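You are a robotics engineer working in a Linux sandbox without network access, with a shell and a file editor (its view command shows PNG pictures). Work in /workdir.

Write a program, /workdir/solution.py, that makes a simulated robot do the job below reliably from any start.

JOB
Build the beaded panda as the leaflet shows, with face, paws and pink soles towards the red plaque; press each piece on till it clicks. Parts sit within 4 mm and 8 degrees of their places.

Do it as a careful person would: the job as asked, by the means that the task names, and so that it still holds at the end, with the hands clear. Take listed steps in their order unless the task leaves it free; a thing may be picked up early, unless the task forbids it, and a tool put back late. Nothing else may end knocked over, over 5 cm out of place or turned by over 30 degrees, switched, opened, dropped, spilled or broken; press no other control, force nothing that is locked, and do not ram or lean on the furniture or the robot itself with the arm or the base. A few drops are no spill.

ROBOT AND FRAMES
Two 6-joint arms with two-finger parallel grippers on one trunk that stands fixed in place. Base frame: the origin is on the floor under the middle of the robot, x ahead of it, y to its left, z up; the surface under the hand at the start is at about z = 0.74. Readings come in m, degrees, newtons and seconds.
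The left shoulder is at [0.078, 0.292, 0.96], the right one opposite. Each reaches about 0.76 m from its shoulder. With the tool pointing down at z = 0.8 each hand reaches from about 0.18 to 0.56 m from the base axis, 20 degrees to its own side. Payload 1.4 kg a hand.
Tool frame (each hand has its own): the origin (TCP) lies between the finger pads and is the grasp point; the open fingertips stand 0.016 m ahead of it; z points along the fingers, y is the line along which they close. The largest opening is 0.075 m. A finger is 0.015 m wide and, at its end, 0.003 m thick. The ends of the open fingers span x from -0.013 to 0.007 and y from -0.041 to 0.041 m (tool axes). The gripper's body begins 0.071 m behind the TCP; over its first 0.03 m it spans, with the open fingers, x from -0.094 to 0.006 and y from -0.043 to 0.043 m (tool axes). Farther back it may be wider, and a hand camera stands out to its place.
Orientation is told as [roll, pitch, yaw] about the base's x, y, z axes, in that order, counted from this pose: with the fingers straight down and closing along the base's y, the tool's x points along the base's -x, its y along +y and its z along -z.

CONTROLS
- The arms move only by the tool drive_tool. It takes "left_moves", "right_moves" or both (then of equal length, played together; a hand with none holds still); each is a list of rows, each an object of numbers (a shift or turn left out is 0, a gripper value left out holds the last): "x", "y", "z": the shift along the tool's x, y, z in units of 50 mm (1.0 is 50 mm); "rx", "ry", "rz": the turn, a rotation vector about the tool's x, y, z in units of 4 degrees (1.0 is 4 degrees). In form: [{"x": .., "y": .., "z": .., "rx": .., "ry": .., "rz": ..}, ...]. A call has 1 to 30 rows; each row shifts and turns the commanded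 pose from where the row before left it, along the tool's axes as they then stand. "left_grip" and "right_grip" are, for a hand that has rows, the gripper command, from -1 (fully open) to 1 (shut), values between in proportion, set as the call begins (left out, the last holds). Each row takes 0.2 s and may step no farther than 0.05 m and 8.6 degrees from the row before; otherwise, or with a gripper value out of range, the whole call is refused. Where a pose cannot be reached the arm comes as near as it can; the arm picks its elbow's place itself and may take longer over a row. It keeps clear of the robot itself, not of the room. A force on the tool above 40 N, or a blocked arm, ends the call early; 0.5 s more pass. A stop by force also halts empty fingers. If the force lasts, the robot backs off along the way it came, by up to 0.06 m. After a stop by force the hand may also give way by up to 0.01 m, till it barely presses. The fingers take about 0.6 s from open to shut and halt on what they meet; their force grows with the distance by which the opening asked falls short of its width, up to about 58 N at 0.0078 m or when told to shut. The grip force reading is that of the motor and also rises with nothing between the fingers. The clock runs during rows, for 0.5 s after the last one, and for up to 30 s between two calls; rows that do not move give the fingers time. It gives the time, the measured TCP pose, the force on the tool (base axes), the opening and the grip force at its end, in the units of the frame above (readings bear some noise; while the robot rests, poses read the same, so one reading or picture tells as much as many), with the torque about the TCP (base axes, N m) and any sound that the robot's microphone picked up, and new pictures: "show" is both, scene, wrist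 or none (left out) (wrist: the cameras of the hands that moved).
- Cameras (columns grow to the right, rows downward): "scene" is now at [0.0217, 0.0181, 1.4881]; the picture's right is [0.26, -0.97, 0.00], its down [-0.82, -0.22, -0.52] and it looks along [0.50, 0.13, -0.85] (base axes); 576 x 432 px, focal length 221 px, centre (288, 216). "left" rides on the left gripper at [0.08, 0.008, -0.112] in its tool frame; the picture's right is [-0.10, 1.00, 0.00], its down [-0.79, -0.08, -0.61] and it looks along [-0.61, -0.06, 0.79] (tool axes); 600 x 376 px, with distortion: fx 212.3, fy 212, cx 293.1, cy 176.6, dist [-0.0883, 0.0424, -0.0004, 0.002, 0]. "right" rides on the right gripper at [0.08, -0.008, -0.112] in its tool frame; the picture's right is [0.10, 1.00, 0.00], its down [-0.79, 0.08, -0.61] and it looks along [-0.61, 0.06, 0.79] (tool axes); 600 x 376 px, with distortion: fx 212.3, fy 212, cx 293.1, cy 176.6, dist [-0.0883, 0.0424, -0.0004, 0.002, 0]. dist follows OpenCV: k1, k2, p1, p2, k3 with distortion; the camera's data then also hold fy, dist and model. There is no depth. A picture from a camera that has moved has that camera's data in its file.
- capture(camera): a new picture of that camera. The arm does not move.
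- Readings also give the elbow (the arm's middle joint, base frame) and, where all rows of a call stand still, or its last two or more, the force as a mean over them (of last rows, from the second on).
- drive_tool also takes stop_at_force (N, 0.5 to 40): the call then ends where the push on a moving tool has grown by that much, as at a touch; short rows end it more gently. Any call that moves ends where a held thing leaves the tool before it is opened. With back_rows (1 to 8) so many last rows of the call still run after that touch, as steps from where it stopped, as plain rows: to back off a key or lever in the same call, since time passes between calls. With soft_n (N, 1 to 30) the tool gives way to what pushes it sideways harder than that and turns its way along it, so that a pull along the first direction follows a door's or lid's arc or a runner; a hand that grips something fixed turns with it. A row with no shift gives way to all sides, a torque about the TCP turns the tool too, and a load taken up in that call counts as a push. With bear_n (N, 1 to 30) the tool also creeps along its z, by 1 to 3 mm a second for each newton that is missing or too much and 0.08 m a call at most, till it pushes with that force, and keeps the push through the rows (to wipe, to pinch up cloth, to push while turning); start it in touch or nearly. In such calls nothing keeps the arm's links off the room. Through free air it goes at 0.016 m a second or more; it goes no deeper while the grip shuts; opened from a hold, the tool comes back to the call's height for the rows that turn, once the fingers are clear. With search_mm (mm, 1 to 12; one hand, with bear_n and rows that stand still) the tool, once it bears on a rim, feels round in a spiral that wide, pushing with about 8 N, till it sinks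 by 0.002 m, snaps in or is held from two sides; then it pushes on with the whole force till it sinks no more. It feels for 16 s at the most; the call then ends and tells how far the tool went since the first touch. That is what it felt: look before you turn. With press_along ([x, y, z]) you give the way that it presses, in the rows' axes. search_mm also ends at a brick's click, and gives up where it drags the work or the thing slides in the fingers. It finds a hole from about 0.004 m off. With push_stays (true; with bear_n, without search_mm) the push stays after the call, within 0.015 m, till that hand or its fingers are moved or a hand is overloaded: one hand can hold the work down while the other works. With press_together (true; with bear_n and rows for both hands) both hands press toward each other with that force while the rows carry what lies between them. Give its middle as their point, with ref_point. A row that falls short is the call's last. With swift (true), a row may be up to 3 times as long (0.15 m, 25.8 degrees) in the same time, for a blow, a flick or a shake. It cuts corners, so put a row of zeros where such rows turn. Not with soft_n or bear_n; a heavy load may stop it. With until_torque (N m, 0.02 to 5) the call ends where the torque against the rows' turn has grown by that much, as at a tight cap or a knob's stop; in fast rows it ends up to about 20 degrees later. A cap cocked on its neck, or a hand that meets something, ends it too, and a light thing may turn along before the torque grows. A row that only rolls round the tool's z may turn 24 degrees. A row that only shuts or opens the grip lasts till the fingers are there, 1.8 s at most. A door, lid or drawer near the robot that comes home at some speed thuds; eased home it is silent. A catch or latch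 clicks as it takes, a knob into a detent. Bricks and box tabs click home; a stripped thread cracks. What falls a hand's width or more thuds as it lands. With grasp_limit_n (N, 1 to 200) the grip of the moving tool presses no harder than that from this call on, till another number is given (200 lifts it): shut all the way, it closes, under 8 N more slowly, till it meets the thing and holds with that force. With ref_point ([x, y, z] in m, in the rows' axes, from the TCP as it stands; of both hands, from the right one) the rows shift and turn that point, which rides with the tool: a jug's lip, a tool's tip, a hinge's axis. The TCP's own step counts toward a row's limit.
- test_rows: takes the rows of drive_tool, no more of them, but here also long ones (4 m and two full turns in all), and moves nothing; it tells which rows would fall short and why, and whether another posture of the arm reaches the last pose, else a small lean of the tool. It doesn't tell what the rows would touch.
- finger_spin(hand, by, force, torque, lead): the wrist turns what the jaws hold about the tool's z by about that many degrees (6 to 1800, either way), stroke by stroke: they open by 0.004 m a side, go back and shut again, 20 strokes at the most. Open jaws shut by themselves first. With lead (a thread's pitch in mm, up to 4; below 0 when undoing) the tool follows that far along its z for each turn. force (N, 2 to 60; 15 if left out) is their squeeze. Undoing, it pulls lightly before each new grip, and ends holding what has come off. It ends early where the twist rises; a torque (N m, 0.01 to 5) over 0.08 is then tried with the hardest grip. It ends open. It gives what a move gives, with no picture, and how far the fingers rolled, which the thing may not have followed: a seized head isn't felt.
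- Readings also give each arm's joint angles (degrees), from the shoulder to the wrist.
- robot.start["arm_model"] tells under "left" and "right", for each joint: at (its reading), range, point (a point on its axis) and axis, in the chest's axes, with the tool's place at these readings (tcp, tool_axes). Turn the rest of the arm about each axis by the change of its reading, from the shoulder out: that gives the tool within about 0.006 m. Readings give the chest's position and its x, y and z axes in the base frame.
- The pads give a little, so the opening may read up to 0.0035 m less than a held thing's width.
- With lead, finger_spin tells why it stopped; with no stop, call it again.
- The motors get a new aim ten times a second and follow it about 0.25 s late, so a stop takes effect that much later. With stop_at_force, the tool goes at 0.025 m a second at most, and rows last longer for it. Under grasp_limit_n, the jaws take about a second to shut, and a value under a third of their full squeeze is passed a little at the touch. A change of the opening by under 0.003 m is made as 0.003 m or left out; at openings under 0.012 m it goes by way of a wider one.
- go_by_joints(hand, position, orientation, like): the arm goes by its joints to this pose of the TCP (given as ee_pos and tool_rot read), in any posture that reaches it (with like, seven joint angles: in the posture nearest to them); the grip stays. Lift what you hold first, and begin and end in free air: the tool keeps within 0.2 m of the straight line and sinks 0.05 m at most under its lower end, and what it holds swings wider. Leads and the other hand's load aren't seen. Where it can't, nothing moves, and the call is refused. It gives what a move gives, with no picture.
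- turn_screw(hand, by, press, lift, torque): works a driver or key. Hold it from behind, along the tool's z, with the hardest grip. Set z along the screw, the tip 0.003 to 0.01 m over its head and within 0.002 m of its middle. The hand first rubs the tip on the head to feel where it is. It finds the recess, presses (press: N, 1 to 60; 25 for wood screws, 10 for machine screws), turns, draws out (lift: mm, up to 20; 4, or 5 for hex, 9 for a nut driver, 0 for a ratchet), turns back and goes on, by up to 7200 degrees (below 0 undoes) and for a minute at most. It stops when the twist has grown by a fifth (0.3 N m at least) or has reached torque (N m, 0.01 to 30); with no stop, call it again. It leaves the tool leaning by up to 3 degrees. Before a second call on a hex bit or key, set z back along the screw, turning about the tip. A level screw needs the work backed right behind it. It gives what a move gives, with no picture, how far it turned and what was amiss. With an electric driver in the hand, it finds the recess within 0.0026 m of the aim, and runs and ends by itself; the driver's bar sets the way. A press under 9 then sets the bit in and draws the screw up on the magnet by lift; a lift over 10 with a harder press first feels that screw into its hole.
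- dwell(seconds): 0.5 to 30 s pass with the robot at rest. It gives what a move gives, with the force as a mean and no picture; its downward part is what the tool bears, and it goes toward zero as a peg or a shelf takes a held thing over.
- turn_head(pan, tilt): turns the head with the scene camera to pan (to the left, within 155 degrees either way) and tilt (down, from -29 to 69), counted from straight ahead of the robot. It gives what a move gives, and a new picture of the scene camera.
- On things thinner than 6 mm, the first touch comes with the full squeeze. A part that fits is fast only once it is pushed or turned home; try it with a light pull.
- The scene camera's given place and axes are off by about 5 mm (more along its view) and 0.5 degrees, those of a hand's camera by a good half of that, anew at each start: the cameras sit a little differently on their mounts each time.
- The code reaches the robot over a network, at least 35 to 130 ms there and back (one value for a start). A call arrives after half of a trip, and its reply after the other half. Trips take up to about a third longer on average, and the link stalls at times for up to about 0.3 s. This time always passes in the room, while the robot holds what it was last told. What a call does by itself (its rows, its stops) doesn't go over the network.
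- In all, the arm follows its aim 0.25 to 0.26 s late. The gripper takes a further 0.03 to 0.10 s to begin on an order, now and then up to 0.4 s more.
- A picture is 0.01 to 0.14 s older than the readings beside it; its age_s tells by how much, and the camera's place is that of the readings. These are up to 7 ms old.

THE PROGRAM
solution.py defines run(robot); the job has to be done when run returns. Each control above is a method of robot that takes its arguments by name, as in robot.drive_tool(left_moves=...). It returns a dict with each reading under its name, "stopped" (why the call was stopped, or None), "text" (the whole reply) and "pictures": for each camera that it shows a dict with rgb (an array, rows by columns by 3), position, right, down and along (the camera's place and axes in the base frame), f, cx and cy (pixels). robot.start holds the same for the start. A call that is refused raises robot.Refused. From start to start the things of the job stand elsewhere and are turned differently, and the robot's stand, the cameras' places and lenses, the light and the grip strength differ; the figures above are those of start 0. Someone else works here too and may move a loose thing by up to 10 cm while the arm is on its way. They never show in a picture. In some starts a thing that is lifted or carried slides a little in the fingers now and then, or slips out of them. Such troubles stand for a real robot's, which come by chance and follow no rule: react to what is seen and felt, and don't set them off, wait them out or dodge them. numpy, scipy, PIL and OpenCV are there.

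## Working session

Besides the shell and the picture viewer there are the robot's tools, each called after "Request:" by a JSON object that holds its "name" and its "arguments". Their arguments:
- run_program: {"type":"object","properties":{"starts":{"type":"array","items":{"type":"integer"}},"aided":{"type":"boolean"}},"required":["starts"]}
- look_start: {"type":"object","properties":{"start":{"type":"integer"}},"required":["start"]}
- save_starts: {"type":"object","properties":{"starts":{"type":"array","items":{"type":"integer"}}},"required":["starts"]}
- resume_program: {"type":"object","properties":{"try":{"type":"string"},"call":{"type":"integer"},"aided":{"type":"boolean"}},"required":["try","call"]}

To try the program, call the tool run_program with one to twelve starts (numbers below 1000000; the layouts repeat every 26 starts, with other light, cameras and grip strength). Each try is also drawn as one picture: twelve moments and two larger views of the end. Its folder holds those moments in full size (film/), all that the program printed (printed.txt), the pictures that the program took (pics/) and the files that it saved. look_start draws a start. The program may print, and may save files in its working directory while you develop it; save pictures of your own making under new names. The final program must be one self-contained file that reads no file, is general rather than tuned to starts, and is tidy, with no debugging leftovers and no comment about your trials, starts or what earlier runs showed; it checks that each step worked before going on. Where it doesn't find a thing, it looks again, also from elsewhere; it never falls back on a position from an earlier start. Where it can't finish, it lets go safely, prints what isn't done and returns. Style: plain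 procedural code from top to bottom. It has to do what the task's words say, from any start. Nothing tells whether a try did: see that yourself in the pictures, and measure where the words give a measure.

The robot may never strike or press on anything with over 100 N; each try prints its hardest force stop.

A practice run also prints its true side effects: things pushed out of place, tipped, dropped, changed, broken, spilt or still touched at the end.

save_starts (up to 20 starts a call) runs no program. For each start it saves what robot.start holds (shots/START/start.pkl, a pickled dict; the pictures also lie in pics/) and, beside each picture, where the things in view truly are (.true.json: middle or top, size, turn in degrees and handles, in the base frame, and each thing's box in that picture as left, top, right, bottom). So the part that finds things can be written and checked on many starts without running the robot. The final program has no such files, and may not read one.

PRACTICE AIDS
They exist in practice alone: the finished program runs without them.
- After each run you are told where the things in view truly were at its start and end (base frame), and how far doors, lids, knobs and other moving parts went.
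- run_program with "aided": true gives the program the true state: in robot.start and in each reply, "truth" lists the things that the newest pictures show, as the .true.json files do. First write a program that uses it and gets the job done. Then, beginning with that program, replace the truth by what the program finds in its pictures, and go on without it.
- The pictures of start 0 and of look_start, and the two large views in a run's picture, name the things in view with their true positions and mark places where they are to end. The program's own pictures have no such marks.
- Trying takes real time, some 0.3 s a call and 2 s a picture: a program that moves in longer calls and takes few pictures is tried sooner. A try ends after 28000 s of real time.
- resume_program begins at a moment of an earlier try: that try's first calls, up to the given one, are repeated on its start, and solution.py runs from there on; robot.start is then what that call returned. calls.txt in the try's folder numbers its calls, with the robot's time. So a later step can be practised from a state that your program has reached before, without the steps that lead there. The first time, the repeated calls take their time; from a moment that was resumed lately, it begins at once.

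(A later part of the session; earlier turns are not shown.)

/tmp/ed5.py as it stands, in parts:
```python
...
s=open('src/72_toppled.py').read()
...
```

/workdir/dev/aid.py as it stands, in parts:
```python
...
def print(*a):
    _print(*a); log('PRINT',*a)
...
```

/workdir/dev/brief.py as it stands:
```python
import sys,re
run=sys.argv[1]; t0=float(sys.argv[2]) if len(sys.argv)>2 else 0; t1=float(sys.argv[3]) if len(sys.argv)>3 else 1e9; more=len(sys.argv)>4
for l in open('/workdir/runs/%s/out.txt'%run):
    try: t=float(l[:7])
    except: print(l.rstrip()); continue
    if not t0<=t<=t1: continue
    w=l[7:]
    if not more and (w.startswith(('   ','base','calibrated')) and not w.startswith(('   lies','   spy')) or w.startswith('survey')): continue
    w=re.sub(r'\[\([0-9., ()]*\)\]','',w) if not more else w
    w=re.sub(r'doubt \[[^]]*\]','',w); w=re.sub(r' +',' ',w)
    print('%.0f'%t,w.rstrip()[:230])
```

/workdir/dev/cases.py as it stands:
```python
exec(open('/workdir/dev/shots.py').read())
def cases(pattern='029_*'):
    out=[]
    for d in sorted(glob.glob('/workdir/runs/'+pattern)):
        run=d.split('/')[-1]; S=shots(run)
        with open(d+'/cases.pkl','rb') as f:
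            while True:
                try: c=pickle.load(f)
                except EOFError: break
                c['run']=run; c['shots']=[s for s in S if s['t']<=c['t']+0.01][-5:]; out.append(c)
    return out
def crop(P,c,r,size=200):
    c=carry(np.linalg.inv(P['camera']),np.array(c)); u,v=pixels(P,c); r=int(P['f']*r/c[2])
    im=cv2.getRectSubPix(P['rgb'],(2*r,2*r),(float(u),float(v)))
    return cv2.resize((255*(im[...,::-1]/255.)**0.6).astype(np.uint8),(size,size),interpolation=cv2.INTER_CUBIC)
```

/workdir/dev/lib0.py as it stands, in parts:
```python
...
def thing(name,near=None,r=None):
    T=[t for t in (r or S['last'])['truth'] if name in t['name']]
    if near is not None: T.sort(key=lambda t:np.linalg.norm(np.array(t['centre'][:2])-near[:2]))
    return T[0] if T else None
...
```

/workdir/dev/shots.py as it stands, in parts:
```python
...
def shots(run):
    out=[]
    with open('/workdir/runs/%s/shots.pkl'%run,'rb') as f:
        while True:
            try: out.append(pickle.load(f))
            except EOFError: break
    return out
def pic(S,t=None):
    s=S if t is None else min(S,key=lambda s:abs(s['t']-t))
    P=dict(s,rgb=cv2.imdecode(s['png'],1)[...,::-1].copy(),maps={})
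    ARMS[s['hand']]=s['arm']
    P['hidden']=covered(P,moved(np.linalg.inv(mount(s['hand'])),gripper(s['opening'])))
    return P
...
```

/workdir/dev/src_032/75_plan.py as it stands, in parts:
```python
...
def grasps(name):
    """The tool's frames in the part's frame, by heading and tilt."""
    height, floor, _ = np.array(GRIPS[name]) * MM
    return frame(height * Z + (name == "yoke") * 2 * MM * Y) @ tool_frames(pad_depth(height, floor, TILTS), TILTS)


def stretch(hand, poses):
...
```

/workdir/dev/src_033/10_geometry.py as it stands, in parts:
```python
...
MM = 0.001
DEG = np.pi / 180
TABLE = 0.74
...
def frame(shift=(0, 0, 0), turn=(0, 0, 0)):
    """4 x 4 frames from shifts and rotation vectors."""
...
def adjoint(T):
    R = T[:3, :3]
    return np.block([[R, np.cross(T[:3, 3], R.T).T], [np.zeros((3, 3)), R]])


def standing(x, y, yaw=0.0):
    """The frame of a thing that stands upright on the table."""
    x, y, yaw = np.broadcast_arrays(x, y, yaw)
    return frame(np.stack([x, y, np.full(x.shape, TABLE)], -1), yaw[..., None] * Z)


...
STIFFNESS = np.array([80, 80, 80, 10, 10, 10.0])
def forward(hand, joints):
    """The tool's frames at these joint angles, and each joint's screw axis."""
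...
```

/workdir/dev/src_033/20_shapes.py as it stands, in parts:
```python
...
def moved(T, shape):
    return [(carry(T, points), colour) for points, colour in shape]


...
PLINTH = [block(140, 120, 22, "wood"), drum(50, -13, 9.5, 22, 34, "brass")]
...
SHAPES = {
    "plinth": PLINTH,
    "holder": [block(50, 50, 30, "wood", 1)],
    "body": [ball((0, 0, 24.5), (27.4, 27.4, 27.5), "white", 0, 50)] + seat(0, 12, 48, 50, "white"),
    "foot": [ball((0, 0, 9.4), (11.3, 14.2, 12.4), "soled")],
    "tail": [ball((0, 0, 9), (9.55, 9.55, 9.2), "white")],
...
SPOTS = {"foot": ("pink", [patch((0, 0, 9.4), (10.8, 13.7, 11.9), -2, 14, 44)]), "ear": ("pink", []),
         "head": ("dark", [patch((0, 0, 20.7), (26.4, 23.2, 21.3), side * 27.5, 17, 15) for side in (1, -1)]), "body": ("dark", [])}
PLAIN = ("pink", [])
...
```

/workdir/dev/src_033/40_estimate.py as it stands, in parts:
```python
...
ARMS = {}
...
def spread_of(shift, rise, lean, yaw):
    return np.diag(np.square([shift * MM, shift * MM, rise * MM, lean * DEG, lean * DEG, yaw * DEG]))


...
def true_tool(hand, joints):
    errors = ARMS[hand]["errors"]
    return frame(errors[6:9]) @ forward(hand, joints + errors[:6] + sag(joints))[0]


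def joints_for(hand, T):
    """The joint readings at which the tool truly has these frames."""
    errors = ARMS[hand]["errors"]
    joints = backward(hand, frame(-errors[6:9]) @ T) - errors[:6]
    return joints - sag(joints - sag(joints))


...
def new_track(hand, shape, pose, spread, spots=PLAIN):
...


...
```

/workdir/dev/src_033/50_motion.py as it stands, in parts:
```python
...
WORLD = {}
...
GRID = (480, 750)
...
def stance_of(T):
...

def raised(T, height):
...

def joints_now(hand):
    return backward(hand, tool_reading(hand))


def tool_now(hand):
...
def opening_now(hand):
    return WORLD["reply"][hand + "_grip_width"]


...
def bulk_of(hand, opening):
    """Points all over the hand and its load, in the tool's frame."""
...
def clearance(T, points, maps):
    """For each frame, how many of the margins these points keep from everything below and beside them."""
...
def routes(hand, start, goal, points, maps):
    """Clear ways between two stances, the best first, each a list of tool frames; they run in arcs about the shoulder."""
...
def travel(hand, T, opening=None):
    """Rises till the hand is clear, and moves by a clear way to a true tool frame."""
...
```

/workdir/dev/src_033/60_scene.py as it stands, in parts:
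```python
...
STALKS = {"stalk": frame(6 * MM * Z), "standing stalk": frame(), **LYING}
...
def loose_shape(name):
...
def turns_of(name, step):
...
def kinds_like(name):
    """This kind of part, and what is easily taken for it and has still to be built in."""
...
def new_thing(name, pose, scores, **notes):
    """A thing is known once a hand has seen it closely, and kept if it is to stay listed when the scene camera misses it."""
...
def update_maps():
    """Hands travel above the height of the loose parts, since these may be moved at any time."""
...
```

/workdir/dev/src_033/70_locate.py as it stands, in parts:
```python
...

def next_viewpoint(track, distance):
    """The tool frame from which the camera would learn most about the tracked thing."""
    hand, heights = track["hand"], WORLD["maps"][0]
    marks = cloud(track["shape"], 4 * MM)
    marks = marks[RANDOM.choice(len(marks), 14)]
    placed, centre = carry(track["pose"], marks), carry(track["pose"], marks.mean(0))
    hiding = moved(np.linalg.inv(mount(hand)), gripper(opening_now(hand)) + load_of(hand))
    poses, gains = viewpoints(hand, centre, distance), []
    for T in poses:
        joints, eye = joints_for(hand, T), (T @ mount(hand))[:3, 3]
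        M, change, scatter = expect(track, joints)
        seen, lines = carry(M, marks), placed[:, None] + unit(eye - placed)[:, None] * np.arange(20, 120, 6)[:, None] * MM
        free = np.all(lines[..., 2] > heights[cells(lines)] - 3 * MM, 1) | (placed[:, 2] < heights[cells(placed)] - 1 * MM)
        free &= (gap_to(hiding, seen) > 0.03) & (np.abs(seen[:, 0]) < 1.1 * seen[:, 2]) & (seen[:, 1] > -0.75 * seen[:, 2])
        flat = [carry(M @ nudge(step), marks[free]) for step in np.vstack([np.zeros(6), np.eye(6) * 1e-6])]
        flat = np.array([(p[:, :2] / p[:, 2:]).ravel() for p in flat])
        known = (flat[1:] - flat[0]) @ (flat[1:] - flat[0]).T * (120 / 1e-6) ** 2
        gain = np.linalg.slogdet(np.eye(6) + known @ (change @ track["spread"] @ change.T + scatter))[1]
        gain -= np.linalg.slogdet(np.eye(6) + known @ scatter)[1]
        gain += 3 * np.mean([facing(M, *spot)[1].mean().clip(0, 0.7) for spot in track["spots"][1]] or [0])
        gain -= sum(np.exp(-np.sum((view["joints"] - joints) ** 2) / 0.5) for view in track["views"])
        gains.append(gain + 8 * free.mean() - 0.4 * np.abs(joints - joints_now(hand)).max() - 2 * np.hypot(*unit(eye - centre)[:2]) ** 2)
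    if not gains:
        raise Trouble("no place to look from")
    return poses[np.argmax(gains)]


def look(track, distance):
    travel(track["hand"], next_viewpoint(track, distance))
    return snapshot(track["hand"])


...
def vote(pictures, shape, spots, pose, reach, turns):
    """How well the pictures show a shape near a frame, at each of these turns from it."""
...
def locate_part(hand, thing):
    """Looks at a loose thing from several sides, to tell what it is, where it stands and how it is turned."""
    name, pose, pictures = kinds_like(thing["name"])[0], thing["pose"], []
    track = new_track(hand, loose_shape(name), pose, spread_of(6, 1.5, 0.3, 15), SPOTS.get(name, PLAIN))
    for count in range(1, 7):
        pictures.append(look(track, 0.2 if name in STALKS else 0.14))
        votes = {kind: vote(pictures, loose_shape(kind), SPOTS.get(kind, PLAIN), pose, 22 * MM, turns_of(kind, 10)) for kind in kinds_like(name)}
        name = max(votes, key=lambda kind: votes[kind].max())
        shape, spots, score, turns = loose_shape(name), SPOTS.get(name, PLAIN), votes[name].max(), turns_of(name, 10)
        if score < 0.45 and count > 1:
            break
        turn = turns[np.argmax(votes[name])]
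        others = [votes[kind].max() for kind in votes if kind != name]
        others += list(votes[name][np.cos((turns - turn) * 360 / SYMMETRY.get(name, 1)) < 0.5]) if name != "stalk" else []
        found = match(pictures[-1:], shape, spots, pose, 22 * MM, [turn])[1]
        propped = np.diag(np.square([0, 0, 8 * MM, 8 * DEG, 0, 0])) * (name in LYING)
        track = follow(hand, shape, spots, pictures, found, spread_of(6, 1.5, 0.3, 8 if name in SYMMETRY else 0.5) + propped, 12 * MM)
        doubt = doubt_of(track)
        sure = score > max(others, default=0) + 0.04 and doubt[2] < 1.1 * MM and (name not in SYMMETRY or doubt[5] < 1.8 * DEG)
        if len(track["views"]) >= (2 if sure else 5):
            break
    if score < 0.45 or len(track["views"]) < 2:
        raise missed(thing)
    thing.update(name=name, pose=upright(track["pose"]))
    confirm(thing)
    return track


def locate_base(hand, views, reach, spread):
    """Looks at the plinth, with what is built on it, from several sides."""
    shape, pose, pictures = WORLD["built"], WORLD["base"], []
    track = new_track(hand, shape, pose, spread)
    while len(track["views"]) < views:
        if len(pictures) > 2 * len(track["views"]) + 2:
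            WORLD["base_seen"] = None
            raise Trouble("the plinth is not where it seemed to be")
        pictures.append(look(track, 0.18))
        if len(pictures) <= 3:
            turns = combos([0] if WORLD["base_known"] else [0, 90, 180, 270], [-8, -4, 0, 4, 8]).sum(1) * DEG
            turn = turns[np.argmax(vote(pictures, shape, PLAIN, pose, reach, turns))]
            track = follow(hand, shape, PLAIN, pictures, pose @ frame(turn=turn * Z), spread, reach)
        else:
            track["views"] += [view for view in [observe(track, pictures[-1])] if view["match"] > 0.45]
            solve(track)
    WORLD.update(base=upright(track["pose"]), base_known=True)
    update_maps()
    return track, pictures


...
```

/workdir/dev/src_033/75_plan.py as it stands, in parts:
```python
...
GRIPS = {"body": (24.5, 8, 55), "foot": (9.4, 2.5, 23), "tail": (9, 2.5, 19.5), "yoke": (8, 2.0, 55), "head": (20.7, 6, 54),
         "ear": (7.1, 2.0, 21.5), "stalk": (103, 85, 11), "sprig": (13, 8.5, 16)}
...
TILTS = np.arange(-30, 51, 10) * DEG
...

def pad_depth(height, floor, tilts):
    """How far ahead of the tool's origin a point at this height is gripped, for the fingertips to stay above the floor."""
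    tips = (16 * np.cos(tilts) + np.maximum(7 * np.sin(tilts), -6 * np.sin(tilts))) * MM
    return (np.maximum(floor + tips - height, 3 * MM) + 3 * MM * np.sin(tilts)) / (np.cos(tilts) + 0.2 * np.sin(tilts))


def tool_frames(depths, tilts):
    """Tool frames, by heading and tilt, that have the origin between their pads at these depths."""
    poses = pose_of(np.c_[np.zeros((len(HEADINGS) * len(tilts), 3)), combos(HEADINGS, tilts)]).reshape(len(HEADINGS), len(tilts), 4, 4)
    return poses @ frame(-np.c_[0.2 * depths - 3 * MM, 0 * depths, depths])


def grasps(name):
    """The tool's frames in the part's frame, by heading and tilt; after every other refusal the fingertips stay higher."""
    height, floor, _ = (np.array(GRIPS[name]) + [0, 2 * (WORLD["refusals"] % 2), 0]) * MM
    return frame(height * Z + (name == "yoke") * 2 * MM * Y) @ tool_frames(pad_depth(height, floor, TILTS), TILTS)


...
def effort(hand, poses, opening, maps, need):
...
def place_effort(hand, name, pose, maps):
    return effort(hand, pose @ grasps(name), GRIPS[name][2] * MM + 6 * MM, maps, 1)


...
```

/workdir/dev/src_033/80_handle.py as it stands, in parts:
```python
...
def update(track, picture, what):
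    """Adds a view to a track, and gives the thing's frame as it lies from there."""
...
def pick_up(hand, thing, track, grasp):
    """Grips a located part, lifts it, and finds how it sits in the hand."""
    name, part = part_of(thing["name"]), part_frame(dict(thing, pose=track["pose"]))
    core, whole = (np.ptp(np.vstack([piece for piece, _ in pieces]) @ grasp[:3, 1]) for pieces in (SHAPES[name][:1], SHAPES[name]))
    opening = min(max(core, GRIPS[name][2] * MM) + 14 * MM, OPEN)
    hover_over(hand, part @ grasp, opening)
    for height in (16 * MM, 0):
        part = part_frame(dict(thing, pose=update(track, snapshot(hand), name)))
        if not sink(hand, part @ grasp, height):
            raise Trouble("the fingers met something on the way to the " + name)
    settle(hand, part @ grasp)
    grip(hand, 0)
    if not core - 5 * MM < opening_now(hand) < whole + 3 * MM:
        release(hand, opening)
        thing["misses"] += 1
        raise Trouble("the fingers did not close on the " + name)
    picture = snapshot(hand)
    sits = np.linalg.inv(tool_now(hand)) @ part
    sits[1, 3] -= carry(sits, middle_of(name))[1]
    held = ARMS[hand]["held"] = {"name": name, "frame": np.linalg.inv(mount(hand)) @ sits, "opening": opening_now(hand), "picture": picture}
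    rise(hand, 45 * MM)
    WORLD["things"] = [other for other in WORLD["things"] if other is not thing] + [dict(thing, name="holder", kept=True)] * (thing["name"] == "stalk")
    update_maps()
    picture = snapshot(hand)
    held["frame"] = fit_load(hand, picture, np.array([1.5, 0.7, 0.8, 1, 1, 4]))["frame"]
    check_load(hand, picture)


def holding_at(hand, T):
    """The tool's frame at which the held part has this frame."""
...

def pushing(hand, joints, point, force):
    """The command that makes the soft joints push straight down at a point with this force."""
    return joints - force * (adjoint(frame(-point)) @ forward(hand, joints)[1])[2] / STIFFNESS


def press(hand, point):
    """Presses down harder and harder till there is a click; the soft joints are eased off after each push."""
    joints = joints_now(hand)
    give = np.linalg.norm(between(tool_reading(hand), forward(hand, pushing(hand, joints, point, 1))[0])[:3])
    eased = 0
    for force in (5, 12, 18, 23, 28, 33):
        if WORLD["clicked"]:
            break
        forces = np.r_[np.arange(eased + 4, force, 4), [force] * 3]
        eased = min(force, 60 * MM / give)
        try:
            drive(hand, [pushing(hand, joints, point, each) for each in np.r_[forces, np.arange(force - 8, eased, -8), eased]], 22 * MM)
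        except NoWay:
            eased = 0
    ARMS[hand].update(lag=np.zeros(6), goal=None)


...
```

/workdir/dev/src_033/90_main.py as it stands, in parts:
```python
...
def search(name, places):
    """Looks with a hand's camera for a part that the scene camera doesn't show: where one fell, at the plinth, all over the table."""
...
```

View /tmp/v.png

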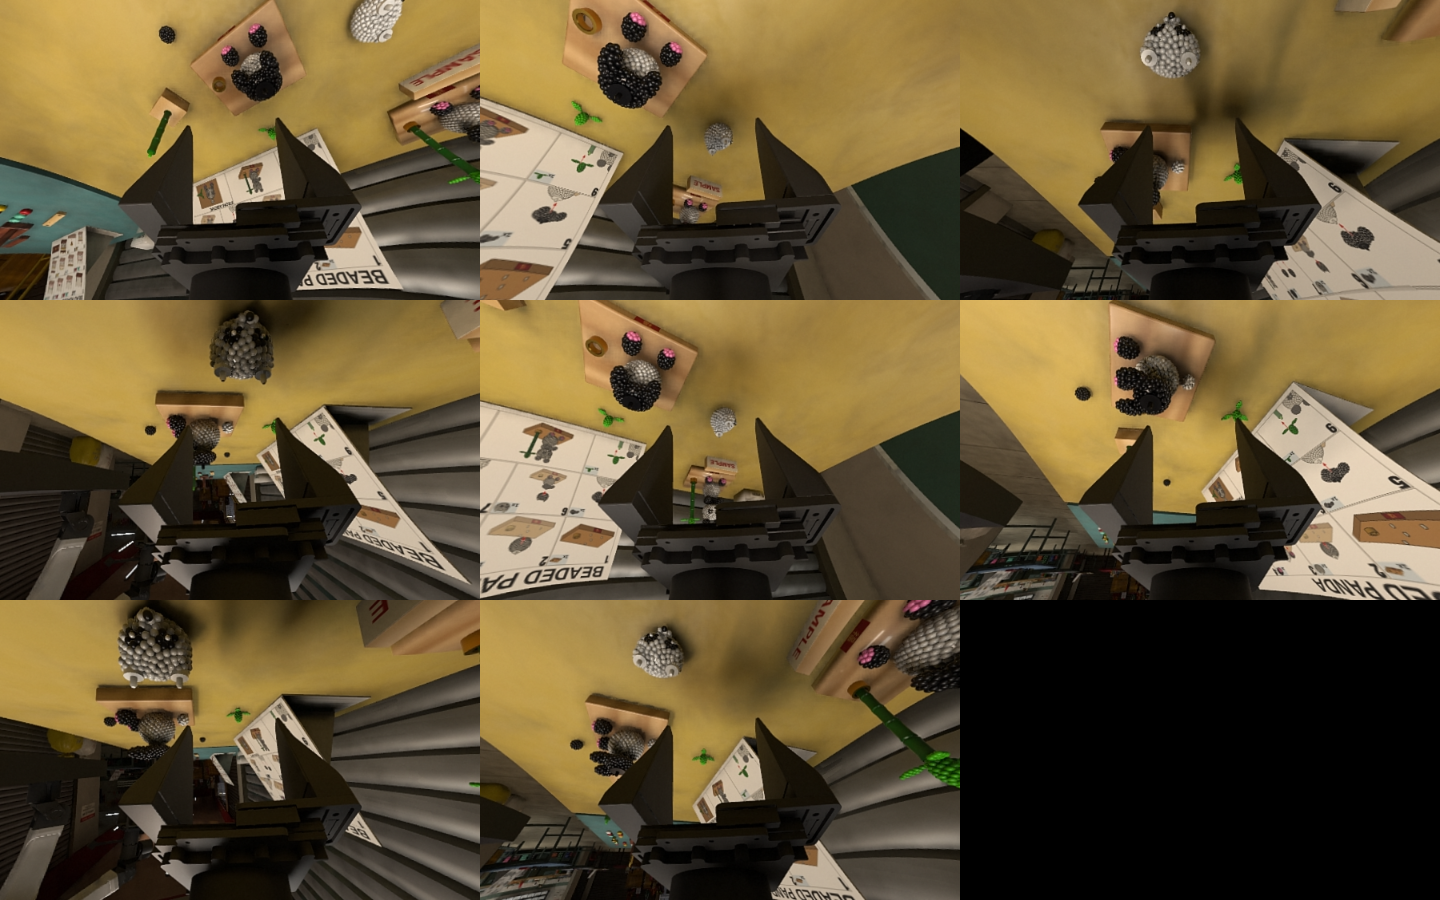

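```bash
cd /workdir && cat > /tmp/ed.py <<'E'
exec(open('dev/ed.py').read())
sub('70','''def next_viewpoint(track, distance):
    """The tool frame from which the camera would learn most about the tracked thing."""''','''def next_viewpoint(track, distance, failed):
    """The tool frame from which the camera would learn most about the tracked thing, well away from the pictures that failed."""''')
sub('70','''        gain -= sum(np.exp(-np.sum((view["joints"] - joints) ** 2) / 0.5) for view in track["views"])''',
 '''        gain -= sum(np.exp(-np.sum((view["joints"] - joints) ** 2) / 0.5) for view in track["views"] + 6 * failed)''')
sub('70','''def look(track, distance):
    travel(track["hand"], next_viewpoint(track, distance))''','''def look(track, distance, failed):
    travel(track["hand"], next_viewpoint(track, distance, failed))''')
cut('70','''    name, pose, pictures = kinds_like(thing["name"])[0], thing["pose"], []
    track = new_track(hand, loose_shape(name)''','''        turn = turns[np.argmax(votes[name])]''','''    name, pose, pictures, failed, ballots = kinds_like(thing["name"])[0], thing["pose"], [], [], []
    track = new_track(hand, loose_shape(name), pose, spread_of(6, 1.5, 0.3, 15), SPOTS.get(name, PLAIN))
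    while len(pictures) < 6 and len(failed) < 2 + min(len(pictures), 2):
        picture = look(track, 0.2 if name in STALKS else 0.14, failed)
        ballot = {kind: vote([picture], loose_shape(kind), SPOTS.get(kind, PLAIN), pose, 22 * MM, turns_of(kind, 10)) for kind in kinds_like(name)}
        if max(each.max() for each in ballot.values()) < 0.42:
            failed.append(picture)
            continue
        pictures, ballots = pictures + [picture], ballots + [ballot]
        votes = {kind: np.mean([each[kind] for each in ballots], 0) for kind in ballot}
        name = max(votes, key=lambda kind: votes[kind].max())
        shape, spots, score, turns = loose_shape(name), SPOTS.get(name, PLAIN), votes[name].max(), turns_of(name, 10)
''')
sub('70','''    if score < 0.45 or len(track["views"]) < 2:''','''    if len(track["views"]) < 2 or score < 0.45:''')
sub('70','''        pictures.append(look(track, 0.18))''','''        pictures.append(look(track, 0.18, [picture for picture in pictures if not any(view["joints"] is picture["joints"] for view in track["views"])]))''')
sub('80','''np.array([1.5, 0.7, 0.8, 1, 1, 4]))''','''np.array([1.5, 0.7, 0.8, 1, 1, 1 if name in ("foot", "head") else 4]))''')
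cut('75','def pad_depth','def tool_frames','''def pad_depth(height, floor, tilts):
    """How far ahead of the tool's origin a point at this height is gripped, for the fingertips to stay above the floor."""
    tips = (17 * np.cos(tilts) + 5.5 * np.abs(np.sin(tilts))) * MM
    return (np.maximum(floor + tips - height, 3 * MM) + 3 * MM * np.sin(tilts)) / (np.cos(tilts) + 0.2 * np.sin(tilts))


''')
sub('75','''    height, floor, _ = (np.array(GRIPS[name]) + [0, 2 * (WORLD["refusals"] % 2), 0]) * MM
    return frame(height * Z + (name == "yoke") * 2 * MM * Y) @ tool_frames(pad_depth(height, floor, TILTS), TILTS)''',
'''    height, floor, _ = np.array(GRIPS[name]) * MM
    depths = pad_depth(height, floor, TILTS)
    depths += np.clip(13 * MM - depths, 0, 2 * MM) * (WORLD["refusals"] % 2)
    return frame(height * Z + (name == "yoke") * 2 * MM * Y) @ tool_frames(depths, TILTS)''')
E
python /tmp/ed.py; cat src/40_estimate.py | sed -n 1,118p; grep -n "joint_room" src/*.py
```

```text
# ---------------------------------------------------------------- calibration and tracking
# An arm's errors are 15 numbers: six joint offsets, a shift of its base, and the shift and turn of its camera.
# A track joins the views that one hand took of one thing, and estimates the thing's frame and these errors.

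ARMS = {}
PLAY = np.array([0.1, 0.05, 0.05, 0.1, 0.1, 0.1]) * DEG


def spread_of(shift, rise, lean, yaw):
    return np.diag(np.square([shift * MM, shift * MM, rise * MM, lean * DEG, lean * DEG, yaw * DEG]))


def first_errors(hand):
    """What is known of an arm's errors beforehand: its base is set so that the tool is about right over the table."""
    T, screws = forward(hand, backward(hand, frame((0.35, 0.7 * SHOULDER[hand][1], 0.85), np.pi * Y)))
    mix = np.eye(15)
    mix[6:9, :6] = -(adjoint(frame(-T[:3, 3])) @ screws)[:3]
    size = np.r_[np.array([0.7, 0.7, 0.7, 4, 1, 1]) * DEG, np.array([8, 8, 5, 2, 2, 2.5]) * MM, [0.3 * DEG] * 3]
    return {"errors": np.zeros(15), "spread": mix @ np.diag(size ** 2) @ mix.T}


def sag(joints):
    """How far the shoulder and the wrist give under the arm's weight."""
    shoulder, wrist = 0.65 * (np.sin(joints[..., 1]) - 0.7), -0.7 * np.sin(joints[..., 1:4].sum(-1))
    return np.stack([shoulder, wrist], -1) @ np.eye(6)[[1, 3]] * DEG


def true_tool(hand, joints):
    errors = ARMS[hand]["errors"]
    return frame(errors[6:9]) @ forward(hand, joints + errors[:6] + sag(joints))[0]


def joints_for(hand, T):
    """The joint readings at which the tool truly has these frames."""
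    errors = ARMS[hand]["errors"]
    joints = backward(hand, frame(-errors[6:9]) @ T) - errors[:6]
    return joints - sag(joints - sag(joints))


def mount(hand):
    return ARMS[hand]["mount"] @ nudge(ARMS[hand]["errors"][9:])


def new_track(hand, shape, pose, spread, spots=PLAIN):
    arm = ARMS[hand]
    prior = np.zeros((21, 21))
    prior[:15, :15], prior[15:, 15:] = arm["spread"], spread
    return {"hand": hand, "shape": shape, "spots": spots, "views": [], "first": (arm["errors"], pose, np.linalg.inv(prior)),
            "errors": arm["errors"], "pose": pose, "spread": prior}


def expect(track, joints):
    """The tracked thing's frame in the camera's axes, how it changes with the unknowns, and its scatter."""
    errors = track["errors"]
    T, screws = forward(track["hand"], joints + errors[:6] + sag(joints))
    base = frame(errors[6:9])
    camera = base @ T @ ARMS[track["hand"]]["mount"] @ nudge(errors[9:])
    moves = np.c_[adjoint(base) @ screws, np.eye(6)[:, :3], adjoint(camera)]
    change = np.c_[-adjoint(np.linalg.inv(track["pose"])) @ moves, np.eye(6)]
    scatter = (change[:, :6] * PLAY ** 2) @ change[:, :6].T + spread_of(0.15, 0.15, 0.03, 0.03)
    return np.linalg.inv(camera) @ track["pose"], change, scatter


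def solve(track):
    """Fits the thing's frame and the arm's errors to all views; a view that disagrees with the rest counts less."""
    first_errors_, first_pose, trust = track["first"]
    for turn in range(5):
        known = trust.copy()
        pull = -trust @ np.r_[track["errors"] - first_errors_, between(first_pose, track["pose"])]
        for view in track["views"]:
            T, change, scatter = expect(track, view["joints"])
            whiten = np.linalg.inv(np.linalg.cholesky(np.eye(6) + view["rows"] @ scatter @ view["rows"].T))
            rows = whiten @ view["rows"] @ change
            misses = whiten @ (view["values"] - view["rows"] @ between(view["frame"], T))
            view["strain"] = misses @ misses
            weight = 1 / (1 + view["strain"] / 25) if turn > 1 else 1
            known += weight * rows.T @ rows
            pull += weight * rows.T @ misses
        step = np.linalg.solve(known, pull)
        track["errors"], track["pose"] = track["errors"] + step[:15], track["pose"] @ nudge(step[15:])
    track["spread"] = np.linalg.inv(known)


def observe(track, picture, found=None):
    """Fits the tracked thing in a picture, from where the track expects it or from a frame where it was found."""
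    T, change, scatter = expect(track, picture["joints"])
    spread = 2 * (change @ track["spread"] @ change.T + scatter)
    if found is not None:
        T, spread = np.linalg.inv(picture["camera"]) @ found, spread_of(2, 2, 0, 5) + np.diag(np.diag(spread) * [0, 0, 1, 1, 1, 0])
    hiding = moved(np.linalg.inv(mount(track["hand"])), gripper(picture["opening"]) + picture["load"])
    return dict(fit_view(picture, track["shape"], T, spread, hiding, track["spots"]), joints=picture["joints"])


def anchored(track, view):
    """The thing's frame for moves near the pose of this view, which cancels what the arm's model misses there."""
    T, _, scatter = expect(track, view["joints"])
    rows, misses = view["rows"], view["values"] - view["rows"] @ between(view["frame"], T)
    step = scatter @ rows.T @ np.linalg.solve(rows @ scatter @ rows.T + np.eye(6), misses)
    return true_tool(track["hand"], view["joints"]) @ mount(track["hand"]) @ T @ nudge(step)


def learn_mount(hand, pictures):
    """Finds from the fingers in these pictures how the camera sits on the hand."""
    arm = ARMS[hand]
    nominal, turn = np.linalg.inv(arm["mount"]), adjoint(arm["mount"])
    found = []
    for picture in pictures:
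        roots = moved(nominal, fingers(picture["opening"], FINGER_ROOT) + PALM)
        view = fit_view(picture, fingers(picture["opening"]), nominal, turn @ arm["spread"][9:, 9:] @ turn.T, roots)
        if view["match"] > 0.6:
            found.append(between(arm["mount"], np.linalg.inv(view["frame"])))
    if found:
        at_tips = np.linalg.inv(turn)
        arm["errors"] = np.r_[arm["errors"][:9], np.median(found, 0)]
        arm["spread"][9:, 9:] = at_tips @ spread_of(0.4, 0.5, 0.3, 0.3) @ at_tips.T
    return bool(found)
src/50_motion.py:166:def joint_room(hand, T):
src/50_motion.py:200:        if np.any(joint_room(hand, poses) < np.where(from_end < 2, -0.5, 1) * DEG):
src/50_motion.py:216:    escape = escape[:1 + np.argmax((clearance(escape, points, maps) >= 2) & (joint_room(hand, escape) > 0))]
src/70_locate.py:12:    poses = poses[joint_room(hand, poses) > 6 * DEG][:600]
src/75_plan.py:41:    room = np.minimum(joint_room(hand, poses), joint_room(hand, raised(poses, hover)) + 2 * DEG)
```

```bash
cd /workdir && cat > /tmp/ed.py <<'E'
exec(open('dev/ed.py').read())
sub('50','''def joint_room(hand, T):
    """How far the joints may turn, at these true tool frames, till they reach a limit or the hand meets the trunk."""
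    joints = joints_for(hand, T)
''','''def pushing(hand, joints, point, force):
    """The command that makes the soft joints push straight down at a point with this force."""
    screws = forward(hand, joints)[1]
    return joints - force * (screws[..., 2, :] + screws[..., 3, :] * point[1] - screws[..., 4, :] * point[0]) / STIFFNESS


def joint_room(hand, T):
    return room_at(hand, joints_for(hand, T))


def room_at(hand, joints):
    """How far the joints may turn from these readings till they reach a limit or the hand meets the trunk."""
''')
cut('80','def pushing(','def press(','')
sub('75','''    return effort(hand, pose @ grasps(name), GRIPS[name][2] * MM + 6 * MM, maps, 1)''',
'''    """The press, too, needs room: its command lies well beyond the hand."""
    poses = pose @ grasps(name)
    cramped = room_at(hand, pushing(hand, np.nan_to_num(joints_for(hand, poses)), pose[:3, 3], 20)) < 0
    return effort(hand, poses, GRIPS[name][2] * MM + 6 * MM, maps, 1) + 5 * cramped''')
E
python /tmp/ed.py; cat > /tmp/v.py <<'E'
exec(open('/workdir/dev/cases.py').read())
S=shots('033_start55'); s=min(S,key=lambda s:abs(s['t']-440)); P=pic(s); J=P['joints']; T=true_tool('left',J); p=T[:3,3]
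print(J/DEG, (J-20*(adjoint(frame(-p))@forward('left',J)[1])[2]/STIFFNESS)/DEG, pushing('left',J,p,20)/DEG)
for f in (0,12,18,20,23,28): print(f,room_at('left',pushing('left',J,p,f))/DEG)
E
OMP_NUM_THREADS=1 python /tmp/v.py; grep -B3 -A3 "no clear way" runs/033_start58/out.txt runs/033_start50/out.txt | cut -c1-210; grep -c "out of reach" runs/033_*/out.txt runs/030_*/out.txt | tr '\n' ' '
```

```text
[-37.54  17.83  41.93 -82.73  22.28  53.84] [-37.54  22.45  45.39 -75.18  17.4   54.15] [-37.54  22.45  45.39 -75.18  17.4   54.15]
0 13.671206935202646
12 5.323184783611139
18 1.4250548537203018
20 0.16553723282691202
23 -1.68691272686636
28 -4.677430134894017
runs/033_start58/out.txt- 908.5 survey base [543. 161. 740.] yaw -30.0 sprig(556,-13)0.78 stalk(472,-99)0.57 ear(437,-170)0.71 head(669,-195)0.26
runs/033_start58/out.txt- 908.5 plan ear left 1.4 (5, 2, 133.7) grasp [-30.  30.] [  5.    2.  133.7] yaw 15.0 tilt 0 -> 0
runs/033_start58/out.txt- 923.6 base left [540.  160.5 739.7] yaw -31.9 2 [(0.9, 0), (0.79, 1)] TRUE-est [-1.  -7.5  0.3] yaw -0.1 tilt 0
runs/033_start58/out.txt: 934.0 PRINT no clear way for the left hand
runs/033_start58/out.txt- 944.3 survey base [543. 161. 740.] yaw -30.0 sprig(556,-13)0.79 stalk(472,-99)0.59 ear(437,-171)0.71 head(669,-195)0.27
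runs/033_start58/out.txt- 944.3 plan ear left 1.4 (5, 2, 133.7) grasp [-30.  30.] [  5.    2.  133.7] yaw 15.0 tilt 0 -> 0
runs/033_start58/out.txt- 958.8 base left [539.8 160.5 741.7] yaw -31.7 2 [(0.97, 3), (0.9, 6)] TRUE-est [-0.8 -7.5 -1.7] yaw -0.3 tilt 0
runs/033_start58/out.txt: 972.8 PRINT no clear way for the left hand
runs/033_start58/out.txt- 983.4 survey base [543. 161. 740.] yaw -30.0 sprig(556,-13)0.80 stalk(472,-99)0.59 ear(437,-171)0.71 head(669,-195)0.26
runs/033_start58/out.txt- 983.4 plan ear left 2.6 (5, 2, 133.7) grasp [-15.  40.] [  5.    2.  133.7] yaw 0.0 tilt 0 -> 0
runs/033_start58/out.txt-1000.7 base left [540.6 160.3 740.5] yaw -31.6 2 [(0.83, 3), (0.97, 4)] TRUE-est [-1.6 -7.3 -0.5] yaw -0.4 tilt 0
--
runs/033_start50/out.txt-1245.7    update stalk [431.2 -95.2 742.4] yaw 24.7 vs track [0.7 1.4 0.3] match 0.97 n 120 strain 2 TRUE-est [-9.2 -5.8  3.6] yaw 0.3 tilt 0
runs/033_start50/out.txt-1247.7    sink to 0.0 True off [-0.5 -0.9 -0.8] F [2.3, -2.2, -0.5]
runs/033_start50/out.txt-1256.1    load stalk w 10.4 shift(tool) [ 0.7  0.1 -0.5] turn(tool) [ 0.   0.4 -0. ] match 1.00 n 73 TRUE-est [-7.3 -5.2 -2.8] yaw 0.4 tilt 0
runs/033_start50/out.txt:1256.1 PRINT no clear way for the left hand
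runs/033_start50/out.txt-1271.7 survey base [553.3 104.7 740. ] yaw -33.0 sprig(539,-194)0.73 holder!k(429,-99)0.54 sprig(261,579)0.36 sprig(281,613)0.31
runs/033_start50/out.txt-1293.3    sink to 8.0 True off [ 0.  -0.5  8.1] F [-0.5, -0.5, -0.5]
runs/033_start50/out.txt-1297.3    sink to -14.0 False off [0.3 0.6 0.8] F [-1.3, 0.7, 5.3]
runs/033_start38/out.txt:0 runs/033_start40/out.txt:0 runs/033_start50/out.txt:0 runs/033_start51/out.txt:0 runs/033_start52/out.txt:0 runs/033_start53/out.txt:0 runs/033_start54/out.txt:0 runs/033_start55/out.txt:8 runs/033_start56/out.txt:0 runs/033_start57/out.txt:0 runs/033_start58/out.txt:0 runs/033_start59/out.txt:0 runs/030_start38/out.txt:0 runs/030_start39/out.txt:0 runs/030_start40/out.txt:0 runs/030_start41/out.txt:0 runs/030_start42/out.txt:0 runs/030_start43/out.txt:0 runs/030_start44/out.txt:0 runs/030_start45/out.txt:0 runs/030_start46/out.txt:0 runs/030_start47/out.txt:0 runs/030_start48/out.txt:0 runs/030_start49/out.txt:0 
```

```bash
cd /workdir && sed -i 's/pose\[:3, 3\], 20)) < 0$/pose[:3, 3], 20)) < 3 * DEG/' src/75_plan.py && cat dev/world.py; python dev/brief.py 033_start50 1180 1440 | cut -c1-200; grep -h -B2 "no clear way" runs/03[0-2]_*/out.txt | cut -c1-110 | grep -v "^--" | awk '{print $2,$3,$4}' | paste - - - | sort | uniq -c | sort -rn | head -20
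```

```text
exec(open('/workdir/dev/load.py').read())
LAY=pickle.load(open('/workdir/dev/layouts.pkl','rb'))
NAME={'panda body':'body','panda shoulder yoke':'yoke','panda head':'head','panda ear':'ear','panda foot':'foot','panda tail':'tail','bamboo stalk':'stalk','bamboo sprig':'sprig','panda plinth':'plinth'}
OFF={'yoke':(0,8.5),'head':(0,2.3),'sprig':(-6.5,0)}
def true_pose(t): return standing(*t['centre'][:2],t['yaw']*DEG)@frame(np.r_[OFF.get(NAME[t['name']],(0,0)),0]*MM)
def set_layout(L):
    for h in HANDS: ARMS[h]=dict(first_errors(h),mount=MOUNT[h],held=None,failures=0)
    things=[new_thing(NAME[t['name']],true_pose(t),{NAME[t['name']]:1},known=True) for t in LAY[L] if t['name'] in NAME]
    base=[t for t in things if t['name']=='plinth']
    WORLD.clear(); WORLD.update(hand='left',steps=STEPS,fallen=set(),troubles=0,things=[t for t in things if t['name']!='plinth'],base=base[0]['pose'],built=list(PLINTH),clutter=np.full(GRID,TABLE),tabletop=(SPOTS_OF_TABLE[...,0]>0.2)&(SPOTS_OF_TABLE[...,0]<0.62))
    for t in LAY[L]:
        if 'leaflet' in t['name']:
            p=carry(np.linalg.inv(standing(*t['centre'][:2],t['yaw']*DEG)),SPOTS_OF_TABLE)
            o=(np.abs(p[...,0])<0.215)&(p[...,1]>-0.1)
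            WORLD['clutter']=TABLE+np.minimum(22*MM+2*CELL*ndimage.distance_transform_edt(o),0.28)*o
1188 PRESSED ON [ 5. 2. 133.7] yaw 0.0
1199 plan stalk left 0.7 (50, -13, 22) grasp [ 6. 30.] [ 50. -13. 22.] yaw 0.0 tilt 0 -> 0
1233 located left stalk [429.8 -99.1 741. ] yaw 24.5 TRUE-est [-7.8 -1.9 5. ] yaw 0.5 tilt 0
1233 plan stalk left 0.7 (50, -13, 22) grasp [ 9.5 30. ] [ 50. -13. 22.] yaw 0.0 tilt 0 -> 0
1256 PRINT no clear way for the left hand
1301 put down [399. 7. 740.] yaw 30.0 0
1311 plan standing stalk left 0.7 (50, -13, 22) grasp [15. 30.] [ 50. -13. 22.] yaw 0.0 tilt 0 -> 0
1341 located left standing stalk [398. 8.7 741.1] yaw 30.0 TRUE-est [-9. -5.7 -1.1] yaw -0.0 tilt 0
1341 plan standing stalk left 0.7 (50, -13, 22) grasp [15. 30.] [ 50. -13. 22.] yaw 0.0 tilt 0 -> 0
1406 PRESSED ON [ 50. -13. 22.] yaw 0.0
1420 plan sprig left 5.7 (50, -13, 138) grasp [-72. 50.] [ 50. -13. 138.] yaw 120.0 tilt 0 -> 0
      5 sink to 0.0	load stalk w	PRINT no clear
      2 sink to 0.0	load sprig w	PRINT no clear
      2 located right ear	plan ear right	PRINT no clear
      1 survey base [508.	plan stalk left	PRINT no clear
      1 survey base [467.6	plan stalk left	PRINT no clear
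      1 sink to 0.0	load ear w	PRINT no clear
      1 FALLEN left ear	base left [501.1	PRINT no clear
```

```bash
cd /workdir && grep -B1 "no clear way" runs/03[0-3]_*/out.txt | grep load | cut -c1-60; cat > /tmp/t8.py <<'E'
exec(open('/workdir/dev/cases.py').read())
import re
def setup(run,t):
    S=shots(run); s=min(S,key=lambda s:abs(s['t']-t)); h=s['hand']; ARMS[h]=s['arm']
    L=[l for l in open('runs/%s/out.txt'%run) if l[:7].strip().replace('.','').isdigit() and float(l[:7])<=t+0.1]
    n=sum('PRESSED' in l for l in L); built=list(PLINTH)
    for l,prev in zip(L,[None]+L):
        m=re.search(r'plan (?:\w+ )?(\w+) (left|right) \S+ (\(.*?\)|None) grasp \[(.*?)\] \[(.*?)\] yaw (\S+)',l)
        if m: plan=m
        if 'PRESSED' in l: built+=moved(frame(np.array(plan[5].split(),float)*MM,float(plan[6])*DEG*Z),SHAPES[plan[1]])
        if 'survey' in l: sv=l
    things=[new_thing(n,standing(float(x)*MM,float(y)*MM),{n:1}) for n,x,y in re.findall(r'(\w+)[!k?]*\((-?\d+),(-?\d+)\)',sv)]
    for th in things:
        if th['name']=='stalk' and plan[1]=='stalk': th['name']='holder'
    things=[th for th in things if th['name']!=plan[1]]
    WORLD.update(things=things,base=s['base'],built=built,clutter=np.full(GRID,TABLE),refusals=0,reply={h+'_grip_width':s['opening']})
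    update_maps()
    globals()['joints_now']=lambda hand:s['joints']
    target=frame(np.array(plan[5].split(),float)*MM,float(plan[6])*DEG*Z)
    return h,holding_at(h,(WORLD['base'] if plan[3]!='None' else frame())@target)
for a in sys.argv[1:]:
    run,t=a.split(':'); hand,T=setup(run,float(t))
    poses = raised(T, np.arange(30, 160, 4)[:, None] * MM)
    kept = clearance(raised(poses, -8 * MM), bulk_of(hand, opening_now(hand)), WORLD["airways"]); k=np.argmax(np.minimum(kept, 3)); G=poses[k]
    points,maps=bulk_of(hand,opening_now(hand)),WORLD['airways']
    escape = raised(tool_now(hand), np.arange(16)[:, None] * 10 * MM)
    print(a,hand,'hover',30+4*k,'room',joint_room(hand,G)/DEG,'kept',kept[:12],'\n escape',clearance(escape,points,maps),np.round(joint_room(hand,escape)/DEG))
    escape = escape[:1 + np.argmax((clearance(escape, points, maps) >= 2) & (joint_room(hand, escape) > 0))]
    print(' from',stance_of(escape[-1])/[MM,MM,MM,DEG,DEG],'to',stance_of(G)/[MM,MM,MM,DEG,DEG],'routes',len(list(routes(hand,stance_of(escape[-1]),stance_of(G),points,maps))),joints_for(hand,G)/DEG)
E
OMP_NUM_THREADS=1 python /tmp/t8.py $(grep -B1 "no clear way" runs/03[0-3]_*/out.txt | grep load | sed -E 's/runs.([^/]*).out.txt- *([0-9.]+).*/\1:\2/')
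```

```text
runs/030_start44/out.txt-1086.8    load sprig w 15.4 shift(t
runs/032_start12/out.txt- 967.2    load sprig w 15.7 shift(t
runs/032_start14/out.txt-1287.4    load ear w 17.2 shift(too
runs/032_start15/out.txt- 487.7    load stalk w 10.4 shift(t
runs/032_start15/out.txt-1271.8    load stalk w 10.6 shift(t
runs/032_start15/out.txt-1376.9    load stalk w 10.6 shift(t
runs/032_start15/out.txt-1481.5    load stalk w 10.4 shift(t
runs/032_start15/out.txt-1574.5    load stalk w 10.4 shift(t
runs/033_start50/out.txt-1256.1    load stalk w 10.4 shift(t
030_start44:1086.8 left hover 30 room 18.120496335568394 kept [4 4 4 4 4 4 4 4 4 4 4 4] 
 escape [0 4 4 4 4 4 4 4 4 4 4 4 4 4 4 4] [10. 10. 10. 10. 10. 10.  8.  7.  5.  3.  1. -1. -3. -5. -7. -9.]
 from [190.66  19.87 820.16  -9.38 -30.88] to [ 516.19  264.81  932.49 -110.7   -30.25] routes 0 [-20.3   42.45 -22.05 -20.12  31.41 -92.09]Traceback (most recent call last):
  File "/tmp/t8.py", line 22, in <module>
    run,t=a.split(':'); hand,T=setup(run,float(t))
                               ~~~~~^^^^^^^^^^^^^^
  File "/tmp/t8.py", line 17, in setup
    update_maps()
    ~~~~~~~~~~~^^
  File "/workdir/src/60_scene.py", line 180, in update_maps
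    WORLD["maps"] = chart()
                    ~~~~~^^
  File "/workdir/src/60_scene.py", line 174, in chart
    shapes = [shape_of(thing) for thing in WORLD["things"] if thing is not without] + [moved(WORLD["base"], WORLD["built"])] * base
              ~~~~~~~~^^^^^^^
  File "/workdir/src/60_scene.py", line 159, in shape_of
    return moved(thing["pose"], loose_shape(thing["name"]))
                                ~~~~~~~~~~~^^^^^^^^^^^^^^^
  File "/workdir/src/60_scene.py", line 27, in loose_shape
    return moved(STALKS.get(name, frame()), SHAPES[part_of(name)])
                                            ~~~~~~^^^^^^^^^^^^^^^
KeyError: 'sprigk'
```

```bash
cd /workdir && sed -i "s/re.findall(r'(\\\\w+)\[!k?\]\*/re.findall(r'(\\\\w+?)[!k?]*/; s/    things=\[new_thing(n,standing/    things=[new_thing({'stal':'stalk'}.get(n,n),standing/" /tmp/t8.py && grep -n "findall" /tmp/t8.py | cut -c1-200; OMP_NUM_THREADS=1 python /tmp/t8.py $(grep -B1 "no clear way" runs/03[0-3]_*/out.txt | grep load | sed -E 's/runs.([^/]*).out.txt- *([0-9.]+).*/\1:\2/')
```

```text
12:    things=[new_thing({'stal':'stalk'}.get(n,n),standing(float(x)*MM,float(y)*MM),{n:1}) for n,x,y in re.findall(r'(\w+?)[!k?]*\((-?\d+),(-?\d+)\)',sv)]
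030_start44:1086.8 left hover 30 room 18.120496335568394 kept [4 4 4 4 4 4 4 4 4 4 4 4] 
 escape [0 4 4 4 4 4 4 4 4 4 4 4 4 4 4 4] [10. 10. 10. 10. 10. 10.  8.  7.  5.  3.  1. -1. -3. -5. -7. -9.]
 from [190.66  19.87 820.16  -9.38 -30.88] to [ 516.19  264.81  932.49 -110.7   -30.25] routes 0 [-20.3   42.45 -22.05 -20.12  31.41 -92.09]
032_start12:967.2 left hover 126 room 25.372388621968206 kept [0 0 0 0 0 0 0 0 0 0 0 0] 
 escape [2 2 2 2 2 2 2 2 3 4 4 4 4 4 4 4] [ 19.  18.  16.  14.  13.  11.   8.   6.   3.  -1. -57. -57. -57. -57. -57. -57.]
 from [544.63 104.47 825.66  77.17 -40.25] to [ 411.44 -160.75  897.44  -58.62   85.08] routes 0 [ -48.9    42.4    23.19 -152.63   -9.12   25.28]
032_start14:1287.4 left hover 130 room -31.01461123255823 kept [0 0 0 0 0 0 0 0 0 0 0 0] 
 escape [0 4 4 4 4 4 4 4 4 4 4 4 4 4 4 4] [ 14.  12.  10.   7.   3.  -3. -57. -57. -57. -57. -57. -57. -57. -57. -57. -57.]
 from [524.26  -3.14 817.18 -39.89  19.5 ] to [343.   121.6  885.27  49.05  78.84] routes 0 [-58.86  45.34   4.01   8.16  70.23 149.01]
032_start15:487.7 left hover 58 room 10.451026692075045 kept [0 0 0 0 0 0 0 4 4 4 4 4] 
 escape [0 4 4 4 4 4 4 4 4 4 4 4 4 4 4 4] [22. 22. 22. 22. 22. 22. 22. 22. 22. 21. 19. 16. 14. 11.  8.  4.]
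 from [472.98 -35.7  812.8   70.08 -30.57] to [ 395.47 -313.93  909.04  -74.84   59.91] routes 0 [-59.21  67.43 -55.55 -74.56 -12.67  -9.12]
032_start15:1271.8 left hover 38 room 20.0984650924765 kept [0 0 4 4 4 4 4 4 4 4 4 4] 
 escape [0 4 4 4 4 4 4 4 4 4 4 4 4 4 4 4] [44. 44. 44. 45. 46. 44. 42. 39. 37. 35. 32. 30. 28. 26. 23. 21.]
 from [330.83 136.87 899.21 -30.12  19.44] to [566.41 154.3  905.73 -44.21  20.01] routes 47 [-15.39  53.1  -45.9  -28.21  -8.8  -28.44]
032_start15:1376.9 left hover 38 room 19.704629174315524 kept [0 0 4 4 4 4 4 4 4 4 4 4] 
 escape [0 4 4 4 4 4 4 4 4 4 4 4 4 4 4 4] [ 35.  33.  30.  28.  26.  23.  21.  18.  16.  13.   9.   6.   1. -57. -57. -57.]
 from [477.58  79.73 896.9  -75.3   19.51] to [565.76 154.39 904.77 -44.25  19.84] routes 39 [-15.31  53.41 -46.3  -27.76  -9.1  -28.48]
032_start15:1481.5 left hover 38 room 14.066925287468532 kept [0 0 4 4 4 4 4 4 4 4 4 4] 
 escape [0 4 4 4 4 4 4 4 4 4 4 4 4 4 4 4] [42. 39. 37. 35. 33. 31. 28. 26. 24. 22. 19. 17. 14. 12.  9.  7.]
 from [ 325.41   41.28  899.29 -105.12   20.32] to [566.47 155.26 905.21 -59.32  20.08] routes 38 [-14.8   56.25 -51.93 -22.04 -13.5  -43.75]
032_start15:1574.5 left hover 38 room 20.369123703627718 kept [0 0 4 4 4 4 4 4 4 4 4 4] 
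 escape [0 4 4 4 4 4 4 4 4 4 4 4 4 4 4 4] [46. 47. 45. 43. 41. 38. 36. 34. 32. 29. 27. 24. 22. 19. 16. 13.]
 from [333.18 -31.96 898.29 -45.36  19.54] to [565.89 155.12 904.81 -44.08  19.96] routes 41 [-15.25  53.06 -45.63 -28.26  -9.   -28.39]
033_start50:1256.1 left hover 34 room 26.493901906855562 kept [0 4 4 4 4 4 4 4 4 4 4 4] 
 escape [4 4 4 4 4 4 4 4 4 4 4 4 4 4 4 4] [ 16.  12.   6.  -8. -57. -57. -57. -57. -57. -57. -57. -57. -57. -57. -57. -57.]
 from [426.64 -96.75 904.94   9.49  29.92] to [583.33  68.4  905.2  -48.14  30.03] routes 0 [-24.84  50.29 -39.51 -43.91  -9.56 -19.  ]
```

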